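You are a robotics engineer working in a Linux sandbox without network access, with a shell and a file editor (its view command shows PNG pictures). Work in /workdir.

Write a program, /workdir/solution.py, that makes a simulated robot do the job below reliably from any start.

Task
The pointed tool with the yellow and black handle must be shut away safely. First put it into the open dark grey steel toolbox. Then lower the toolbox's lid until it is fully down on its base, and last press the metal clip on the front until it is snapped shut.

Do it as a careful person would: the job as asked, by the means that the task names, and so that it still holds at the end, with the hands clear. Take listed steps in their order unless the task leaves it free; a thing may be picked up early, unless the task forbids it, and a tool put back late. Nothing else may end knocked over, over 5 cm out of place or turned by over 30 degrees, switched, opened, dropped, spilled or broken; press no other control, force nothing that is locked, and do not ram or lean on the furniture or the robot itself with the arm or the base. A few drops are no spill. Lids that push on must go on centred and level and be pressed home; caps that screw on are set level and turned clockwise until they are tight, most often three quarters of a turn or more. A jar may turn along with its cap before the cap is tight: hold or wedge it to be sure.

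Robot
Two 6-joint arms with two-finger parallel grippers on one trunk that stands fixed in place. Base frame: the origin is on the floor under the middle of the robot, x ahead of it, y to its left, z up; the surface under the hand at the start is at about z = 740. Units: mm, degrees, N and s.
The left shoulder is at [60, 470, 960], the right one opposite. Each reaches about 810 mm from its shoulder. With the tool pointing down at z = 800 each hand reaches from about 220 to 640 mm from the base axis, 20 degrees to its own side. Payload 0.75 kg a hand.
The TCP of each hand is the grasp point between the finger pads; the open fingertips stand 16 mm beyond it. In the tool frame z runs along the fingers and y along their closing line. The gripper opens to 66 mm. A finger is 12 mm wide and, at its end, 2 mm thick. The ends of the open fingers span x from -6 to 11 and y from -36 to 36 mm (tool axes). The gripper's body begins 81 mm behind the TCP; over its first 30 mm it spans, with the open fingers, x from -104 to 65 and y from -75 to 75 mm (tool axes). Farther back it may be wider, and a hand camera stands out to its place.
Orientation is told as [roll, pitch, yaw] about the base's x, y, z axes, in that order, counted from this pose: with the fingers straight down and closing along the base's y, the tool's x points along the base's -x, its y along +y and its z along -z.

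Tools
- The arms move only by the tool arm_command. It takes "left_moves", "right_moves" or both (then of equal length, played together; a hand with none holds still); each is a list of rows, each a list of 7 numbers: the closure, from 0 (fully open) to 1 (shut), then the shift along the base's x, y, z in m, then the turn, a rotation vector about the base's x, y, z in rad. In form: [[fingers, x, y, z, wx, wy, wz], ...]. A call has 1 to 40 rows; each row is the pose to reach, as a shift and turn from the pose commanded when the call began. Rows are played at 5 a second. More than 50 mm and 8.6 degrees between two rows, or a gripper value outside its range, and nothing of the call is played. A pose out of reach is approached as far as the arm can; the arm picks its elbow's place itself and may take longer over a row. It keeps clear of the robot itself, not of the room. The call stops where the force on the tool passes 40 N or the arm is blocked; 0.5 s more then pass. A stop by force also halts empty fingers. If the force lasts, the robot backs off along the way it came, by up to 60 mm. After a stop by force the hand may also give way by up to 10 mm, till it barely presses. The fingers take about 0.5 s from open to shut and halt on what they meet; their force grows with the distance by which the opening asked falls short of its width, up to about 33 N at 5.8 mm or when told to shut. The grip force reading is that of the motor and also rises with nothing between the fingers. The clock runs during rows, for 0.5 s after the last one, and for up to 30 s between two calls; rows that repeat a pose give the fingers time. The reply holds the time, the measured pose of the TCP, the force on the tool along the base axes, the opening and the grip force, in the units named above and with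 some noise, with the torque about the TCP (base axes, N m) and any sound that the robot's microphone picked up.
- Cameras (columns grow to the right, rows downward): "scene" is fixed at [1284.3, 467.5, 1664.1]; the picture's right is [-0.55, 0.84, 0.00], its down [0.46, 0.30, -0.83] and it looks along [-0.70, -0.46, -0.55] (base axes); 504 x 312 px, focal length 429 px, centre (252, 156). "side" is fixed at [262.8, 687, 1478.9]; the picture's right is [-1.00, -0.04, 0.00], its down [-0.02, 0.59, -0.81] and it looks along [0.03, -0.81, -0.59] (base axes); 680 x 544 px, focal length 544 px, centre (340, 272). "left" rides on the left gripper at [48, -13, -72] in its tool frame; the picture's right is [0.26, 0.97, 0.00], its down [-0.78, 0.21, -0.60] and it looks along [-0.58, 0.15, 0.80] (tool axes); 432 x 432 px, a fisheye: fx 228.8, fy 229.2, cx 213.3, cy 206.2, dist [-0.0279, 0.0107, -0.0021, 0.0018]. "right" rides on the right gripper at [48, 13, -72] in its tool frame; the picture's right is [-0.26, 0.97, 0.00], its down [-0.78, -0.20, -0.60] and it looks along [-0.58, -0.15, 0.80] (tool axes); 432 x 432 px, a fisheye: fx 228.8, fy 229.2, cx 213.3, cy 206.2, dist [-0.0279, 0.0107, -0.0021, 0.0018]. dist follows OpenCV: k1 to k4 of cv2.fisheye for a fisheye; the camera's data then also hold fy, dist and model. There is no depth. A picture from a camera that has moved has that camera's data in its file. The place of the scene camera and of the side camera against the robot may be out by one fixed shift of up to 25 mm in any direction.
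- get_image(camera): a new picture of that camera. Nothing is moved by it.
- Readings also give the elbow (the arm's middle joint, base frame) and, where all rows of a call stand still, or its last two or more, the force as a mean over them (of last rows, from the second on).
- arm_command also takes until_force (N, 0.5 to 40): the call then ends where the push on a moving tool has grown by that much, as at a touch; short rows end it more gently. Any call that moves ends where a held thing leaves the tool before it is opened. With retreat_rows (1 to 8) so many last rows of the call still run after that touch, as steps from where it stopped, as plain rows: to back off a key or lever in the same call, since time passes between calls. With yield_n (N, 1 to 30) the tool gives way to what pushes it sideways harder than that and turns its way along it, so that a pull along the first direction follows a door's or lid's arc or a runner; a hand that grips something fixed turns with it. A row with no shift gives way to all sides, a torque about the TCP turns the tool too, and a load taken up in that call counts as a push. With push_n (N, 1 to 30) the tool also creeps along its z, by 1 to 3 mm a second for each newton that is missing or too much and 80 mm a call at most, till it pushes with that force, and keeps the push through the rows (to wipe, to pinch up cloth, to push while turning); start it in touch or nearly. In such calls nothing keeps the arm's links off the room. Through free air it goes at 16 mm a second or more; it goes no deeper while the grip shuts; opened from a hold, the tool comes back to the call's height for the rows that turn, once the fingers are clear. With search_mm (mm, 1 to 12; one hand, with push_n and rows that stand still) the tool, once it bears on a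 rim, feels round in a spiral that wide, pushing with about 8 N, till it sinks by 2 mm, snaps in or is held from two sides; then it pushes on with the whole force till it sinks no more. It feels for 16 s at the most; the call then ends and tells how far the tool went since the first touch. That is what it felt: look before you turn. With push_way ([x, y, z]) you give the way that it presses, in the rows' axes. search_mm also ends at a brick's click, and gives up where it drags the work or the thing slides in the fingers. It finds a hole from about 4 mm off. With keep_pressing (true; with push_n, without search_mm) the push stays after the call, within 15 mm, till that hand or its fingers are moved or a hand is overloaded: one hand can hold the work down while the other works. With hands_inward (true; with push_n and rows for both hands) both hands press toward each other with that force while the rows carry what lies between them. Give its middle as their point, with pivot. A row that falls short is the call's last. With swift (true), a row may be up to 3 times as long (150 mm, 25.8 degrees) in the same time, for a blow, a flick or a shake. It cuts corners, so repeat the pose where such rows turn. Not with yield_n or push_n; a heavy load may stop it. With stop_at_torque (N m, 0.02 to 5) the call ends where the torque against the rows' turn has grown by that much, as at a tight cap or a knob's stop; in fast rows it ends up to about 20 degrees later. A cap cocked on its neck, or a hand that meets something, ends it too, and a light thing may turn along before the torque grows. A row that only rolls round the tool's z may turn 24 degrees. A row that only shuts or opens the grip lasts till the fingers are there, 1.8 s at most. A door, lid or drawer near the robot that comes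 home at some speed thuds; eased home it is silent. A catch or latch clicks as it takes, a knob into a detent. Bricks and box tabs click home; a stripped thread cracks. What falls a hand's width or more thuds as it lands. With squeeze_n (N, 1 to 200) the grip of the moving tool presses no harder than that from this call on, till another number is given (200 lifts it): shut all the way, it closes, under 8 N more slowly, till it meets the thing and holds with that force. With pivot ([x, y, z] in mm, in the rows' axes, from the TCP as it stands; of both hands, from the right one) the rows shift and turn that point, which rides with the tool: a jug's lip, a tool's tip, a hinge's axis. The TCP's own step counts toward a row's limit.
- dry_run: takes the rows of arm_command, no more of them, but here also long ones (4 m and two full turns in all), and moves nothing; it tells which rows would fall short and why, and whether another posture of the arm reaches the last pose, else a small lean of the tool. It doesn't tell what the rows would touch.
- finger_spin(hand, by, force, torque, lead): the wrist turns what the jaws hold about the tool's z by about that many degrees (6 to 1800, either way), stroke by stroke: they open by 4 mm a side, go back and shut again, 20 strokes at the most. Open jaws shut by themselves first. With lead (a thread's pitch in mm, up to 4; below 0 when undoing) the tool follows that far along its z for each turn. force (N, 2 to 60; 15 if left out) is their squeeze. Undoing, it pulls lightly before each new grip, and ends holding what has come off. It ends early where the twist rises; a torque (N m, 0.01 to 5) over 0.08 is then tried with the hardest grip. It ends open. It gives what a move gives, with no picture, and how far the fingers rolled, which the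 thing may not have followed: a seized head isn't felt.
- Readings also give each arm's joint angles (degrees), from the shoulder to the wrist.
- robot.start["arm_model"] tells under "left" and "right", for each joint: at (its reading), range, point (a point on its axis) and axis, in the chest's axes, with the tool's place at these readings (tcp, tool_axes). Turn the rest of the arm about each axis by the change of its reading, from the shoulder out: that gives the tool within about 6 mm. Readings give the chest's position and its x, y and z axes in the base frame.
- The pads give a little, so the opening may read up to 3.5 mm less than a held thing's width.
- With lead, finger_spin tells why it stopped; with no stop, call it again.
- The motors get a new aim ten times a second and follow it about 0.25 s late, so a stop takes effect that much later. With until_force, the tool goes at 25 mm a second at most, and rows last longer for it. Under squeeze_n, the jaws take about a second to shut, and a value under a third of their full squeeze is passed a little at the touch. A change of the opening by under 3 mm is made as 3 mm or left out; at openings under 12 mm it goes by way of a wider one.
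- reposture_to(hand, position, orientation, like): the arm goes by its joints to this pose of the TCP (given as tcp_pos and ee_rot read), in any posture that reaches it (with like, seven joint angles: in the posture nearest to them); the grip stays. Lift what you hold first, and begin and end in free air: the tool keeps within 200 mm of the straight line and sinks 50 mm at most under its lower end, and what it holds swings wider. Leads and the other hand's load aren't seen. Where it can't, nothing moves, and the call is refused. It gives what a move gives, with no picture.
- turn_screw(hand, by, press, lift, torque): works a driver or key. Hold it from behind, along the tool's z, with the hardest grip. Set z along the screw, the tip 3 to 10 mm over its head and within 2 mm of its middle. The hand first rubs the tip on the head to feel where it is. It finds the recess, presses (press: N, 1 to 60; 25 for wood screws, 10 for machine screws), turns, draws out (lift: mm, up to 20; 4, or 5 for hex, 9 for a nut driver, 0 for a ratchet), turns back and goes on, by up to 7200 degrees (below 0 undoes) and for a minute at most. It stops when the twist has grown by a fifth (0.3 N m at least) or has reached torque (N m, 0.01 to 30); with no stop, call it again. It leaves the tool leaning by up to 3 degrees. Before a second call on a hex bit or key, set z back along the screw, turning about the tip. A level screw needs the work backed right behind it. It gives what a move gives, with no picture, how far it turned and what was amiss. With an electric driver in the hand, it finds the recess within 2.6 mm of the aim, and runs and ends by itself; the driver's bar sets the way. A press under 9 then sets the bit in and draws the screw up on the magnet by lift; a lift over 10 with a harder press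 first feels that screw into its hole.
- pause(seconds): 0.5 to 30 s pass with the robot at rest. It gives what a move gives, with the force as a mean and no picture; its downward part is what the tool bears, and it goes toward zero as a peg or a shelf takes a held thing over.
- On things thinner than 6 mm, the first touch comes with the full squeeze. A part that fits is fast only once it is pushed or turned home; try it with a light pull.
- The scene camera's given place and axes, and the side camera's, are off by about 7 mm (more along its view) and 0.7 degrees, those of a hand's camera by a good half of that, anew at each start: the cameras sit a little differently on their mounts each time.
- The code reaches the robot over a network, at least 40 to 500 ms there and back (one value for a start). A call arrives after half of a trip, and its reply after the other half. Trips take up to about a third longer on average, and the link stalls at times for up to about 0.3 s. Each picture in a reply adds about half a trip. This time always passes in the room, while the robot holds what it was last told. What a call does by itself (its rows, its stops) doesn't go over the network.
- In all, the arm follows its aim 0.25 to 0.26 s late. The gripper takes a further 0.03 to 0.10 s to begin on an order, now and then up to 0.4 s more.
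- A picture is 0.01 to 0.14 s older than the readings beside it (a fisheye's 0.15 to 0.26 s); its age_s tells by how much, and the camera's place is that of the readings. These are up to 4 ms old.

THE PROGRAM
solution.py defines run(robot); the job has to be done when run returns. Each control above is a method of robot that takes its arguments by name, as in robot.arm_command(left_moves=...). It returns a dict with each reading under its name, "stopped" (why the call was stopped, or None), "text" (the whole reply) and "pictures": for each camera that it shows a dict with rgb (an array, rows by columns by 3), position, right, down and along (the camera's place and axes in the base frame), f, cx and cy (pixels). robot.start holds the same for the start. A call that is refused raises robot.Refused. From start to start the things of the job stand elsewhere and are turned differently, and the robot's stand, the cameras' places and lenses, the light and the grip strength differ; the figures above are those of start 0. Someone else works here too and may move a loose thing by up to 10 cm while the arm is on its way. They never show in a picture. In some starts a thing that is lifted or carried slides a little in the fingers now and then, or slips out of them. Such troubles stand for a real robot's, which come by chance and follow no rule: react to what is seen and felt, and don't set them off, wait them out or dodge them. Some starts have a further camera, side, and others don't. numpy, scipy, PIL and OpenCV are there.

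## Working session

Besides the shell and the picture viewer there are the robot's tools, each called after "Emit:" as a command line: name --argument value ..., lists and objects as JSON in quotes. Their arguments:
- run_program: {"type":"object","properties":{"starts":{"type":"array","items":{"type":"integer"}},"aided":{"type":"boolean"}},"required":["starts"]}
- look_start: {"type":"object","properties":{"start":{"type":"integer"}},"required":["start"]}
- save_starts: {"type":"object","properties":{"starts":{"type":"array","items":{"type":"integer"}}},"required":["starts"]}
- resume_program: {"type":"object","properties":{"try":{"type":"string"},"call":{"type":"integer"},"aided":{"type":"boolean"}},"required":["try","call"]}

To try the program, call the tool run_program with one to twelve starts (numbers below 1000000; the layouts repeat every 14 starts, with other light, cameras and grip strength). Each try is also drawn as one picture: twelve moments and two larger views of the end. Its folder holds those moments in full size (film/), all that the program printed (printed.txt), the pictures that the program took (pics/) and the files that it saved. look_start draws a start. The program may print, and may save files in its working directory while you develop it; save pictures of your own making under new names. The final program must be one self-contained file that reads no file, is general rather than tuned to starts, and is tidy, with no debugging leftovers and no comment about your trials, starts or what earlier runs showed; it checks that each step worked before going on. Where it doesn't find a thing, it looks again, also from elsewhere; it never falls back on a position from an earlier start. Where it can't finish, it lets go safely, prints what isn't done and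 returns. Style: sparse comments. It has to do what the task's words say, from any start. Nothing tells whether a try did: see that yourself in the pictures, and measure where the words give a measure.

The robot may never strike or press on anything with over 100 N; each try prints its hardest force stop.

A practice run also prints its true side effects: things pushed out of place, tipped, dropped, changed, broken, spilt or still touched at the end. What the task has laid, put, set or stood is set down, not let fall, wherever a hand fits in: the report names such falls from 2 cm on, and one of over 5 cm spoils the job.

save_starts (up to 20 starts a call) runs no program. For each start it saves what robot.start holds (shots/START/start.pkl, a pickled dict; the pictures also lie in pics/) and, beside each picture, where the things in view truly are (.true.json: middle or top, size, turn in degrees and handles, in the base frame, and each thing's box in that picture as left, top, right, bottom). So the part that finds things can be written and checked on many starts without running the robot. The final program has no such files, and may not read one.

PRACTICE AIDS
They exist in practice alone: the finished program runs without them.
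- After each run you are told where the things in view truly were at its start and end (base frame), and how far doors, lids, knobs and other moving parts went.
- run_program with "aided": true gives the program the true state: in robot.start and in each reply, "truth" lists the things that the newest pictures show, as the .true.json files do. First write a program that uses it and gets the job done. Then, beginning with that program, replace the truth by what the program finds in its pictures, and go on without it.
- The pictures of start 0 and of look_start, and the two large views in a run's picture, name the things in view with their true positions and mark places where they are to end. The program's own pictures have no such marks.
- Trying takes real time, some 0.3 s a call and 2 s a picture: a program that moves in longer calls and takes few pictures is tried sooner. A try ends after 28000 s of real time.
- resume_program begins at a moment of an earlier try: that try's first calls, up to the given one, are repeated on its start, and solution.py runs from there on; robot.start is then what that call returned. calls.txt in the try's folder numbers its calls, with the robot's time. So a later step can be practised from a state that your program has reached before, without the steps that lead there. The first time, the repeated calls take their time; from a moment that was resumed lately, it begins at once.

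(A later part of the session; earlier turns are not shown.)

Emit:
run_program --starts '[1000,1001,1002,1003,1004,1005,1006,1007,1008,1009,1010,1011]'

```text
start 1000: the program ran to its end; ended at 271 s after 135 calls; force stops 1, the hardest at 40 N; side effects: none; picture: runs/032_start1000/film.png
truly, at the start (base frame, mm): punch-down tool middle [379.0, 269.0, 752.0], turned 167.0 degrees; steel toolbox middle [483.0, -40.0, 807.0], turned -125.0 degrees; steel toolbox lid middle [613.0, -131.0, 970.0], turned to 105.0 degrees (shut 0.0, open 105.0); toolbox latch middle [319.0, -5.0, 809.0], turned to 70.0 degrees (shut 0.0, open 70.0); wire nut middle [354.0, -162.0, 755.0], turned -119.0 degrees; wire nut middle [373.0, -134.0, 755.0], turned -124.0 degrees; pull grip box middle [426.0, -92.0, 764.0], turned -127.0 degrees; screwdriver middle [390.0, -44.0, 756.0], turned -126.0 degrees
truly, at the end (base frame, mm): steel toolbox middle [487.0, -42.0, 807.0], turned -125.0 degrees; steel toolbox lid middle [487.0, -42.0, 904.0], turned to -0.0 degrees (shut 0.0, open 105.0); toolbox latch middle [355.0, -29.0, 846.0], turned to 0.0 degrees (shut 0.0, open 70.0); white test lead middle [551.0, 424.0, 743.0]; keystone jack middle [566.0, -370.0, 755.0], turned -98.0 degrees; keystone jack middle [567.0, -401.0, 755.0], turned -107.0 degrees; keystone jack middle [571.0, -437.0, 755.0], turned -114.0 degrees; white lead first plug middle [572.0, 548.0, 746.0], turned 0.0 degrees; keystone jack middle [616.0, -404.0, 755.0], turned -97.0 degrees; jacks bin middle [615.0, -410.0, 762.0], turned -90.0 degrees; keystone jack middle [618.0, -372.0, 755.0], turned -108.0 degrees; keystone jack middle [620.0, -441.0, 755.0], turned -65.0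 degrees
truly, parts that move: steel toolbox lid turns from 0 (shut) to 105 (open) degrees: 105 at the start, -0 to 105 on the way, -0 at the end; toolbox latch turns from 0 (shut) to 70 (open) degrees: 70 at the start, 0 to 70 on the way, 0 at the end; white lead second plug latch tab turns from 0 (shut) to 7 (open) degrees: -0 at the start, -0 to -0 on the way, -0 at the end; insert press power switch turns from -24 (shut) to 24 (open) degrees: -24 at the start, -24 to -24 on the way, -24 at the end; insert press handle slides from 0 (shut) to 62 (open) mm: -0 at the start, -0 to -0 on the way, -0 at the end; cell tester test button slides from 0 (shut) to 3 (open) mm: -0 at the start, -0 to -0 on the way, -0 at the end

start 1001: the program ran to its end; ended at 282 s after 143 calls; force stops 1, the hardest at 40 N; side effects: none; picture: runs/032_start1001/film.png
truly, at the start (base frame, mm): punch-down tool middle [435.0, 249.0, 752.0], turned 117.0 degrees; steel toolbox middle [533.0, -90.0, 807.0], turned -125.0 degrees; steel toolbox lid middle [663.0, -181.0, 970.0], turned to 105.0 degrees (shut 0.0, open 105.0); toolbox latch middle [369.0, -55.0, 809.0], turned to 70.0 degrees (shut 0.0, open 70.0); wire nut middle [404.0, -212.0, 755.0], turned -119.0 degrees; wire nut middle [423.0, -184.0, 755.0], turned -124.0 degrees; pull grip box middle [476.0, -142.0, 764.0], turned -127.0 degrees; screwdriver middle [440.0, -94.0, 756.0], turned -126.0 degrees
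truly, at the end (base frame, mm): punch-down tool middle [535.0, -200.0, 756.0], turned 56.0 degrees; steel toolbox middle [537.0, -94.0, 807.0], turned -125.0 degrees; steel toolbox lid middle [537.0, -94.0, 904.0], turned to -0.0 degrees (shut 0.0, open 105.0); toolbox latch middle [405.0, -80.0, 846.0], turned to 0.0 degrees (shut 0.0, open 70.0); pull grip box middle [480.0, -146.0, 764.0], turned -128.0 degrees; white test lead middle [601.0, 374.0, 743.0]; white lead second plug middle [582.0, 523.0, 746.0], turned 0.0 degrees; keystone jack middle [616.0, -420.0, 755.0], turned -98.0 degrees; keystone jack middle [617.0, -451.0, 755.0], turned -107.0 degrees
truly, parts that move: steel toolbox lid turns from 0 (shut) to 105 (open) degrees: 105 at the start, -0 to 105 on the way, -0 at the end; toolbox latch turns from 0 (shut) to 70 (open) degrees: 70 at the start, 0 to 70 on the way, 0 at the end; white lead first plug latch tab turns from 0 (shut) to 7 (open) degrees: -0 at the start, -0 to -0 on the way, -0 at the end; insert press power switch turns from -24 (shut) to 24 (open) degrees: -24 at the start, -24 to -24 on the way, -24 at the end; insert press handle slides from 0 (shut) to 62 (open) mm: -0 at the start, -0 to -0 on the way, -0 at the end; cell tester test button slides from 0 (shut) to 3 (open) mm: -0 at the start, -0 to -0 on the way, -0 at the end

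start 1002: the program ran to its end; ended at 261 s after 125 calls; force stops 1, the hardest at 40 N; side effects: none; picture: runs/032_start1002/film.png
truly, at the start (base frame, mm): punch-down tool middle [412.0, 256.0, 752.0], turned 7.0 degrees; steel toolbox middle [483.0, -40.0, 807.0], turned -125.0 degrees; steel toolbox lid middle [613.0, -131.0, 970.0], turned to 105.0 degrees (shut 0.0, open 105.0); toolbox latch middle [319.0, -5.0, 809.0], turned to 70.0 degrees (shut 0.0, open 70.0); wire nut middle [354.0, -162.0, 755.0], turned -119.0 degrees; wire nut middle [373.0, -134.0, 755.0], turned -124.0 degrees; pull grip box middle [426.0, -92.0, 764.0], turned -127.0 degrees; screwdriver middle [390.0, -44.0, 756.0], turned -126.0 degrees
truly, at the end (base frame, mm): steel toolbox middle [487.0, -42.0, 807.0], turned -125.0 degrees; steel toolbox lid middle [487.0, -42.0, 904.0], turned to -0.0 degrees (shut 0.0, open 105.0); toolbox latch middle [355.0, -28.0, 846.0], turned to 0.0 degrees (shut 0.0, open 70.0); white test lead middle [551.0, 424.0, 743.0]; keystone jack middle [566.0, -370.0, 755.0], turned -98.0 degrees; keystone jack middle [567.0, -401.0, 755.0], turned -107.0 degrees; keystone jack middle [571.0, -437.0, 755.0], turned -114.0 degrees; white lead second plug middle [532.0, 573.0, 746.0], turned 0.0 degrees; white lead first plug middle [572.0, 548.0, 746.0], turned 0.0 degrees; keystone jack middle [616.0, -405.0, 755.0], turned -97.0 degrees; jacks bin middle [615.0, -410.0, 762.0], turned -90.0 degrees; keystone jack middle [618.0, -372.0, 755.0], turned -108.0 degrees; keystone jack middle [620.0, -441.0, 755.0], turned -65.0 degrees
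truly, parts that move: steel toolbox lid turns from 0 (shut) to 105 (open) degrees: 105 at the start, -0 to 105 on the way, -0 at the end; toolbox latch turns from 0 (shut) to 70 (open) degrees: 70 at the start, 0 to 70 on the way, 0 at the end; insert press power switch turns from -24 (shut) to 24 (open) degrees: -24 at the start, -24 to -24 on the way, -24 at the end; insert press handle slides from 0 (shut) to 62 (open) mm: -0 at the start, -0 to -0 on the way, -0 at the end; cell tester test button slides from 0 (shut) to 3 (open) mm: -0 at the start, -0 to -0 on the way, -0 at the end

start 1003: the program ran to its end; ended at 282 s after 147 calls; force stops 0; side effects: none; picture: runs/032_start1003/film.png
truly, at the start (base frame, mm): punch-down tool middle [413.0, 198.0, 752.0], turned 121.0 degrees; steel toolbox middle [483.0, -140.0, 807.0], turned -125.0 degrees; steel toolbox lid middle [613.0, -231.0, 970.0], turned to 105.0 degrees (shut 0.0, open 105.0); toolbox latch middle [319.0, -105.0, 809.0], turned to 70.0 degrees (shut 0.0, open 70.0); wire nut middle [354.0, -262.0, 755.0], turned -119.0 degrees; wire nut middle [373.0, -234.0, 755.0], turned -124.0 degrees; pull grip box middle [426.0, -192.0, 764.0], turned -127.0 degrees; screwdriver middle [390.0, -144.0, 756.0], turned -126.0 degrees
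truly, at the end (base frame, mm): punch-down tool middle [453.0, -239.0, 756.0], turned 53.0 degrees; steel toolbox middle [470.0, -137.0, 807.0], turned -128.0 degrees; steel toolbox lid middle [470.0, -137.0, 904.0], turned to -0.0 degrees (shut 0.0, open 105.0); toolbox latch middle [339.0, -118.0, 846.0], turned to 0.0 degrees (shut 0.0, open 70.0); wire nut middle [336.0, -253.0, 755.0], turned -122.0 degrees; pull grip box middle [411.0, -187.0, 764.0], turned -130.0 degrees; white lead second plug middle [532.0, 473.0, 746.0], turned 0.0 degrees; keystone jack middle [566.0, -470.0, 755.0], turned -98.0 degrees; white test lead middle [551.0, 324.0, 743.0]; keystone jack middle [567.0, -501.0, 755.0], turned -107.0 degrees; white lead first plug middle [572.0, 448.0, 746.0], turned 0.0 degrees; screwdriver middle [377.0, -137.0, 756.0], turned -129.0 degrees; keystone jack middle [571.0, -537.0, 755.0], turned -114.0 degrees; green lead second plug middle [602.0, 473.0, 746.0], turned 0.0 degrees; keystone jack middle [618.0, -472.0, 755.0], turned -108.0 degrees
truly, parts that move: steel toolbox lid turns from 0 (shut) to 105 (open) degrees: 105 at the start, -0 to 105 on the way, -0 at the end; toolbox latch turns from 0 (shut) to 70 (open) degrees: 70 at the start, -0 to 70 on the way, 0 at the end; white lead first plug latch tab turns from 0 (shut) to 7 (open) degrees: -0 at the start, -0 to -0 on the way, -0 at the end; white lead second plug latch tab turns from 0 (shut) to 7 (open) degrees: -0 at the start, -0 to -0 on the way, -0 at the end; green lead second plug latch tab turns from 0 (shut) to 7 (open) degrees: -0 at the start, -0 to -0 on the way, -0 at the end; green lead first plug latch tab turns from 0 (shut) to 7 (open) degrees: -0 at the start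, -0 to -0 on the way, -0 at the end; insert press handle slides from 0 (shut) to 62 (open) mm: -0 at the start, -0 to -0 on the way, -0 at the end; insert press power switch turns from -24 (shut) to 24 (open) degrees: -24 at the start, -24 to -24 on the way, -24 at the end

start 1004: the program ran to its end; ended at 279 s after 143 calls; force stops 1, the hardest at 40 N; side effects: none; picture: runs/032_start1004/film.png
truly, at the start (base frame, mm): punch-down tool middle [471.0, 273.0, 752.0], turned 159.0 degrees; steel toolbox middle [533.0, -40.0, 807.0], turned -125.0 degrees; steel toolbox lid middle [663.0, -131.0, 970.0], turned to 105.0 degrees (shut 0.0, open 105.0); toolbox latch middle [369.0, -5.0, 809.0], turned to 70.0 degrees (shut 0.0, open 70.0); wire nut middle [404.0, -162.0, 755.0], turned -119.0 degrees; wire nut middle [423.0, -134.0, 755.0], turned -124.0 degrees; pull grip box middle [476.0, -92.0, 764.0], turned -127.0 degrees; screwdriver middle [440.0, -44.0, 756.0], turned -126.0 degrees
truly, at the end (base frame, mm): punch-down tool middle [515.0, -134.0, 756.0], turned 57.0 degrees; steel toolbox middle [533.0, -40.0, 807.0], turned -125.0 degrees; steel toolbox lid middle [533.0, -40.0, 904.0], turned to -0.0 degrees (shut 0.0, open 105.0); toolbox latch middle [401.0, -27.0, 846.0], turned to 0.0 degrees (shut 0.0, open 70.0); white test lead middle [601.0, 424.0, 743.0]; keystone jack middle [617.0, -401.0, 755.0], turned -107.0 degrees; keystone jack middle [616.0, -370.0, 755.0], turned -98.0 degrees; keystone jack middle [621.0, -438.0, 755.0], turned -114.0 degrees
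truly, parts that move: steel toolbox lid turns from 0 (shut) to 105 (open) degrees: 105 at the start, -0 to 105 on the way, -0 at the end; toolbox latch turns from 0 (shut) to 70 (open) degrees: 70 at the start, -0 to 70 on the way, 0 at the end; insert press power switch turns from -24 (shut) to 24 (open) degrees: -24 at the start, -24 to -24 on the way, -24 at the end; white lead second plug latch tab turns from 0 (shut) to 7 (open) degrees: -0 at the start, -0 to -0 on the way, -0 at the end; cell tester test button slides from 0 (shut) to 3 (open) mm: -0 at the start, -0 to -0 on the way, -0 at the end

start 1005: the program ran to its end; ended at 301 s after 128 calls; force stops 1, the hardest at 40 N; side effects: none; picture: runs/032_start1005/film.png
truly, at the start (base frame, mm): punch-down tool middle [469.0, 219.0, 752.0], turned 3.0 degrees; steel toolbox middle [533.0, -90.0, 807.0], turned -125.0 degrees; steel toolbox lid middle [663.0, -181.0, 970.0], turned to 105.0 degrees (shut 0.0, open 105.0); toolbox latch middle [369.0, -55.0, 809.0], turned to 70.0 degrees (shut 0.0, open 70.0); wire nut middle [404.0, -212.0, 755.0], turned -119.0 degrees; screwdriver middle [440.0, -94.0, 756.0], turned -126.0 degrees; pull grip box middle [476.0, -142.0, 764.0], turned -127.0 degrees
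truly, at the end (base frame, mm): steel toolbox middle [532.0, -89.0, 807.0], turned -125.0 degrees; steel toolbox lid middle [532.0, -89.0, 904.0], turned to -0.0 degrees (shut 0.0, open 105.0); toolbox latch middle [400.0, -76.0, 846.0], turned to 0.0 degrees (shut 0.0, open 70.0); white test lead middle [601.0, 374.0, 743.0]; white lead second plug middle [582.0, 523.0, 746.0], turned 0.0 degrees; keystone jack middle [617.0, -451.0, 755.0], turned -107.0 degrees
truly, parts that move: steel toolbox lid turns from 0 (shut) to 105 (open) degrees: 105 at the start, -0 to 105 on the way, -0 at the end; toolbox latch turns from 0 (shut) to 70 (open) degrees: 70 at the start, 0 to 70 on the way, 0 at the end; insert press power switch turns from -24 (shut) to 24 (open) degrees: -24 at the start, -24 to -24 on the way, -24 at the end; insert press handle slides from 0 (shut) to 62 (open) mm: -0 at the start, -0 to -0 on the way, -0 at the end; cell tester test button slides from 0 (shut) to 3 (open) mm: -0 at the start, -0 to -0 on the way, -0 at the end

start 1006: the program ran to its end; ended at 271 s after 143 calls; force stops 0; side effects: none; picture: runs/032_start1006/film.png
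truly, at the start (base frame, mm): punch-down tool middle [447.0, 160.0, 752.0], turned -158.0 degrees; steel toolbox middle [533.0, -140.0, 807.0], turned -125.0 degrees; steel toolbox lid middle [663.0, -231.0, 970.0], turned to 105.0 degrees (shut 0.0, open 105.0); toolbox latch middle [369.0, -105.0, 809.0], turned to 70.0 degrees (shut 0.0, open 70.0); wire nut middle [404.0, -262.0, 755.0], turned -119.0 degrees; wire nut middle [423.0, -234.0, 755.0], turned -124.0 degrees; pull grip box middle [476.0, -192.0, 764.0], turned -127.0 degrees; screwdriver middle [440.0, -144.0, 756.0], turned -126.0 degrees
truly, at the end (base frame, mm): punch-down tool middle [514.0, -242.0, 756.0], turned 57.0 degrees; steel toolbox middle [533.0, -140.0, 807.0], turned -125.0 degrees; steel toolbox lid middle [532.0, -140.0, 904.0], turned to -0.0 degrees (shut 0.0, open 105.0); toolbox latch middle [401.0, -127.0, 846.0], turned to 0.0 degrees (shut 0.0, open 70.0); wire nut middle [404.0, -262.0, 755.0], turned -119.0 degrees; pull grip box middle [476.0, -192.0, 764.0], turned -127.0 degrees; white lead second plug middle [582.0, 473.0, 746.0], turned 0.0 degrees; keystone jack middle [616.0, -470.0, 755.0], turned -98.0 degrees
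truly, parts that move: steel toolbox lid turns from 0 (shut) to 105 (open) degrees: 105 at the start, -0 to 105 on the way, -0 at the end; toolbox latch turns from 0 (shut) to 70 (open) degrees: 70 at the start, -0 to 70 on the way, 0 at the end; insert press power switch turns from -24 (shut) to 24 (open) degrees: -24 at the start, -24 to -24 on the way, -24 at the end; insert press handle slides from 0 (shut) to 62 (open) mm: -0 at the start, -0 to -0 on the way, -0 at the end; white lead second plug latch tab turns from 0 (shut) to 7 (open) degrees: -0 at the start, -0 to -0 on the way, -0 at the end; cell tester test button slides from 0 (shut) to 3 (open) mm: -0 at the start, -0 to -0 on the way, -0 at the end

start 1007: the program ran to its end; ended at 286 s after 128 calls; force stops 0; side effects: none; picture: runs/032_start1007/film.png
truly, at the start (base frame, mm): punch-down tool middle [421.0, 246.0, 752.0], turned 106.0 degrees; steel toolbox middle [446.0, -102.0, 807.0], turned -108.0 degrees; steel toolbox lid middle [597.0, -151.0, 970.0], turned to 105.0 degrees (shut 0.0, open 105.0); toolbox latch middle [279.0, -116.0, 809.0], turned to 70.0 degrees (shut 0.0, open 70.0); wire nut middle [368.0, -224.0, 755.0], turned -107.0 degrees; pull grip box middle [407.0, -169.0, 764.0], turned -110.0 degrees; wire nut middle [358.0, -256.0, 755.0], turned -102.0 degrees; screwdriver middle [358.0, -133.0, 756.0], turned -109.0 degrees; outlet box middle [478.0, -5.0, 778.0], turned -108.0 degrees; cable tie roll middle [489.0, 68.0, 753.0], turned -109.0 degrees; wall plate middle [466.0, -87.0, 747.0], turned -106.0 degrees
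truly, at the end (base frame, mm): punch-down tool middle [455.0, -210.0, 756.0], turned 70.0 degrees; steel toolbox middle [444.0, -102.0, 807.0], turned -108.0 degrees; steel toolbox lid middle [444.0, -102.0, 904.0], turned to -0.0 degrees (shut 0.0, open 105.0); toolbox latch middle [314.0, -128.0, 846.0], turned to 0.0 degrees (shut 0.0, open 70.0); wire nut middle [356.0, -256.0, 755.0], turned -102.0 degrees; pull grip box middle [405.0, -169.0, 764.0], turned -111.0 degrees; keystone jack middle [566.0, -420.0, 755.0], turned -98.0 degrees; white test lead middle [551.0, 374.0, 743.0]; white lead second plug middle [532.0, 523.0, 746.0], turned 0.0 degrees; keystone jack middle [567.0, -451.0, 755.0], turned -107.0 degrees; keystone jack middle [571.0, -487.0, 755.0], turned -114.0 degrees; white lead first plug middle [572.0, 498.0, 746.0], turned 0.0 degrees; screwdriver middle [357.0, -133.0, 756.0], turned -109.0 degrees; keystone jack middle [618.0, -422.0, 755.0], turned -108.0 degrees; keystone jack middle [616.0, -454.0, 755.0], turned -97.0 degrees; jacks bin middle [615.0, -460.0, 762.0], turned -90.0 degrees
truly, parts that move: steel toolbox lid turns from 0 (shut) to 105 (open) degrees: 105 at the start, -0 to 105 on the way, -0 at the end; toolbox latch turns from 0 (shut) to 70 (open) degrees: 70 at the start, -0 to 70 on the way, 0 at the end; insert press power switch turns from -24 (shut) to 24 (open) degrees: -24 at the start, -24 to -24 on the way, -24 at the end; insert press handle slides from 0 (shut) to 62 (open) mm: -0 at the start, -0 to -0 on the way, -0 at the end; cell tester test button slides from 0 (shut) to 3 (open) mm: -0 at the start, -0 to -0 on the way, -0 at the end

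start 1008: the program ran to its end; ended at 267 s after 135 calls; force stops 0; side effects: none; picture: runs/032_start1008/film.png
truly, at the start (base frame, mm): punch-down tool middle [398.0, 190.0, 752.0], turned 131.0 degrees; steel toolbox middle [483.0, -140.0, 807.0], turned -125.0 degrees; steel toolbox lid middle [613.0, -231.0, 970.0], turned to 105.0 degrees (shut 0.0, open 105.0); toolbox latch middle [319.0, -105.0, 809.0], turned to 70.0 degrees (shut 0.0, open 70.0); wire nut middle [354.0, -262.0, 755.0], turned -119.0 degrees; wire nut middle [373.0, -234.0, 755.0], turned -124.0 degrees; pull grip box middle [426.0, -192.0, 764.0], turned -127.0 degrees
truly, at the end (base frame, mm): steel toolbox middle [482.0, -141.0, 807.0], turned -125.0 degrees; steel toolbox lid middle [482.0, -141.0, 904.0], turned to -0.0 degrees (shut 0.0, open 105.0); toolbox latch middle [350.0, -128.0, 846.0], turned to 0.0 degrees (shut 0.0, open 70.0); keystone jack middle [566.0, -470.0, 755.0], turned -98.0 degrees; white test lead middle [551.0, 324.0, 743.0]; keystone jack middle [567.0, -501.0, 755.0], turned -107.0 degrees; keystone jack middle [571.0, -537.0, 755.0], turned -114.0 degrees; keystone jack middle [618.0, -472.0, 755.0], turned -108.0 degrees
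truly, parts that move: steel toolbox lid turns from 0 (shut) to 105 (open) degrees: 105 at the start, -0 to 105 on the way, -0 at the end; toolbox latch turns from 0 (shut) to 70 (open) degrees: 70 at the start, -0 to 70 on the way, 0 at the end; insert press power switch turns from -24 (shut) to 24 (open) degrees: -24 at the start, -24 to -24 on the way, -24 at the end; white lead second plug latch tab turns from 0 (shut) to 7 (open) degrees: -0 at the start, -0 to -0 on the way, -0 at the end; white lead first plug latch tab turns from 0 (shut) to 7 (open) degrees: -0 at the start, -0 to -0 on the way, -0 at the end; insert press handle slides from 0 (shut) to 62 (open) mm: -0 at the start, -0 to -0 on the way, -0 at the end; cell tester test button slides from 0 (shut) to 3 (open) mm: -0 at the start, -0 to -0 on the way, -0 at the end

start 1009: the program ran to its end; ended at 309 s after 130 calls; force stops 0; side effects: none; picture: runs/032_start1009/film.png
truly, at the start (base frame, mm): punch-down tool middle [409.0, 193.0, 752.0], turned 50.0 degrees; steel toolbox middle [483.0, -140.0, 807.0], turned -125.0 degrees; steel toolbox lid middle [613.0, -231.0, 970.0], turned to 105.0 degrees (shut 0.0, open 105.0); toolbox latch middle [319.0, -105.0, 809.0], turned to 70.0 degrees (shut 0.0, open 70.0); wire nut middle [354.0, -262.0, 755.0], turned -119.0 degrees; wire nut middle [373.0, -234.0, 755.0], turned -124.0 degrees; pull grip box middle [426.0, -192.0, 764.0], turned -127.0 degrees
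truly, at the end (base frame, mm): steel toolbox middle [477.0, -139.0, 807.0], turned -126.0 degrees; steel toolbox lid middle [477.0, -139.0, 904.0], turned to -0.0 degrees (shut 0.0, open 105.0); toolbox latch middle [346.0, -123.0, 846.0], turned to 0.0 degrees (shut 0.0, open 70.0); keystone jack middle [566.0, -470.0, 755.0], turned -98.0 degrees; keystone jack middle [567.0, -501.0, 755.0], turned -107.0 degrees; white test lead middle [551.0, 324.0, 743.0]; keystone jack middle [571.0, -537.0, 755.0], turned -114.0 degrees; keystone jack middle [618.0, -472.0, 755.0], turned -108.0 degrees; keystone jack middle [616.0, -505.0, 755.0], turned -97.0 degrees; jacks bin middle [615.0, -510.0, 762.0], turned -90.0 degrees
truly, parts that move: steel toolbox lid turns from 0 (shut) to 105 (open) degrees: 105 at the start, -0 to 105 on the way, -0 at the end; toolbox latch turns from 0 (shut) to 70 (open) degrees: 70 at the start, -0 to 70 on the way, 0 at the end; insert press power switch turns from -24 (shut) to 24 (open) degrees: -24 at the start, -24 to -24 on the way, -24 at the end; insert press handle slides from 0 (shut) to 62 (open) mm: -0 at the start, -0 to -0 on the way, -0 at the end; cell tester test button slides from 0 (shut) to 3 (open) mm: -0 at the start, -0 to -0 on the way, -0 at the end

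start 1010: the program ran to its end; ended at 309 s after 127 calls; force stops 1, the hardest at 40 N; side effects: none; picture: runs/032_start1010/film.png
truly, at the start (base frame, mm): punch-down tool middle [405.0, 162.0, 752.0], turned 178.0 degrees; steel toolbox middle [451.0, -114.0, 807.0], turned -130.0 degrees; steel toolbox lid middle [573.0, -215.0, 970.0], turned to 105.0 degrees (shut 0.0, open 105.0); toolbox latch middle [291.0, -66.0, 809.0], turned to 70.0 degrees (shut 0.0, open 70.0); pull grip box middle [390.0, -162.0, 764.0], turned -132.0 degrees; wire nut middle [334.0, -199.0, 755.0], turned -128.0 degrees; wire nut middle [313.0, -225.0, 755.0], turned -123.0 degrees; screwdriver middle [358.0, -111.0, 756.0], turned -131.0 degrees; wall plate middle [475.0, -108.0, 747.0], turned -127.0 degrees; outlet box middle [517.0, -35.0, 778.0], turned -130.0 degrees
truly, at the end (base frame, mm): steel toolbox middle [451.0, -114.0, 807.0], turned -130.0 degrees; steel toolbox lid middle [450.0, -114.0, 904.0], turned to -0.0 degrees (shut 0.0, open 105.0); toolbox latch middle [320.0, -91.0, 846.0], turned to 0.0 degrees (shut 0.0, open 70.0); white lead second plug middle [532.0, 473.0, 746.0], turned 0.0 degrees; keystone jack middle [566.0, -470.0, 755.0], turned -98.0 degrees; white test lead middle [551.0, 324.0, 743.0]; keystone jack middle [567.0, -501.0, 755.0], turned -107.0 degrees; white lead first plug middle [572.0, 448.0, 746.0], turned 0.0 degrees; keystone jack middle [571.0, -537.0, 755.0], turned -114.0 degrees; green lead second plug middle [602.0, 473.0, 746.0], turned 0.0 degrees; keystone jack middle [618.0, -472.0, 755.0], turned -108.0 degrees
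truly, parts that move: steel toolbox lid turns from 0 (shut) to 105 (open) degrees: 105 at the start, -0 to 105 on the way, -0 at the end; toolbox latch turns from 0 (shut) to 70 (open) degrees: 70 at the start, -0 to 70 on the way, 0 at the end; insert press handle slides from 0 (shut) to 62 (open) mm: -0 at the start, -0 to -0 on the way, -0 at the end; insert press power switch turns from -24 (shut) to 24 (open) degrees: -24 at the start, -24 to -24 on the way, -24 at the end

start 1011: the program ran to its end; ended at 355 s after 144 calls; force stops 1, the hardest at 40 N; side effects: none; picture: runs/032_start1011/film.png
truly, at the start (base frame, mm): punch-down tool middle [467.0, 195.0, 752.0], turned 4.0 degrees; steel toolbox middle [461.0, -104.0, 807.0], turned -127.0 degrees; steel toolbox lid middle [588.0, -200.0, 970.0], turned to 105.0 degrees (shut 0.0, open 105.0); toolbox latch middle [299.0, -63.0, 809.0], turned to 70.0 degrees (shut 0.0, open 70.0); wire nut middle [328.0, -221.0, 755.0], turned -121.0 degrees; wire nut middle [348.0, -193.0, 755.0], turned -126.0 degrees; screwdriver middle [368.0, -105.0, 756.0], turned -128.0 degrees; pull grip box middle [402.0, -154.0, 764.0], turned -129.0 degrees; outlet box middle [523.0, -23.0, 778.0], turned -127.0 degrees
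truly, at the end (base frame, mm): steel toolbox middle [471.0, -109.0, 807.0], turned -129.0 degrees; steel toolbox lid middle [471.0, -109.0, 904.0], turned to -0.0 degrees (shut 0.0, open 105.0); toolbox latch middle [341.0, -88.0, 846.0], turned to 0.0 degrees (shut 0.0, open 70.0); white test lead middle [551.0, 374.0, 743.0]; keystone jack middle [566.0, -420.0, 755.0], turned -98.0 degrees; keystone jack middle [567.0, -451.0, 755.0], turned -107.0 degrees; keystone jack middle [571.0, -487.0, 755.0], turned -114.0 degrees; white lead first plug middle [572.0, 498.0, 746.0], turned 0.0 degrees; keystone jack middle [618.0, -422.0, 755.0], turned -108.0 degrees; keystone jack middle [616.0, -454.0, 755.0], turned -97.0 degrees
truly, parts that move: steel toolbox lid turns from 0 (shut) to 105 (open) degrees: 105 at the start, -0 to 105 on the way, -0 at the end; toolbox latch turns from 0 (shut) to 70 (open) degrees: 70 at the start, -0 to 70 on the way, 0 at the end; insert press power switch turns from -24 (shut) to 24 (open) degrees: -24 at the start, -24 to -24 on the way, -24 at the end; insert press handle slides from 0 (shut) to 62 (open) mm: -0 at the start, -0 to -0 on the way, -0 at the end
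```

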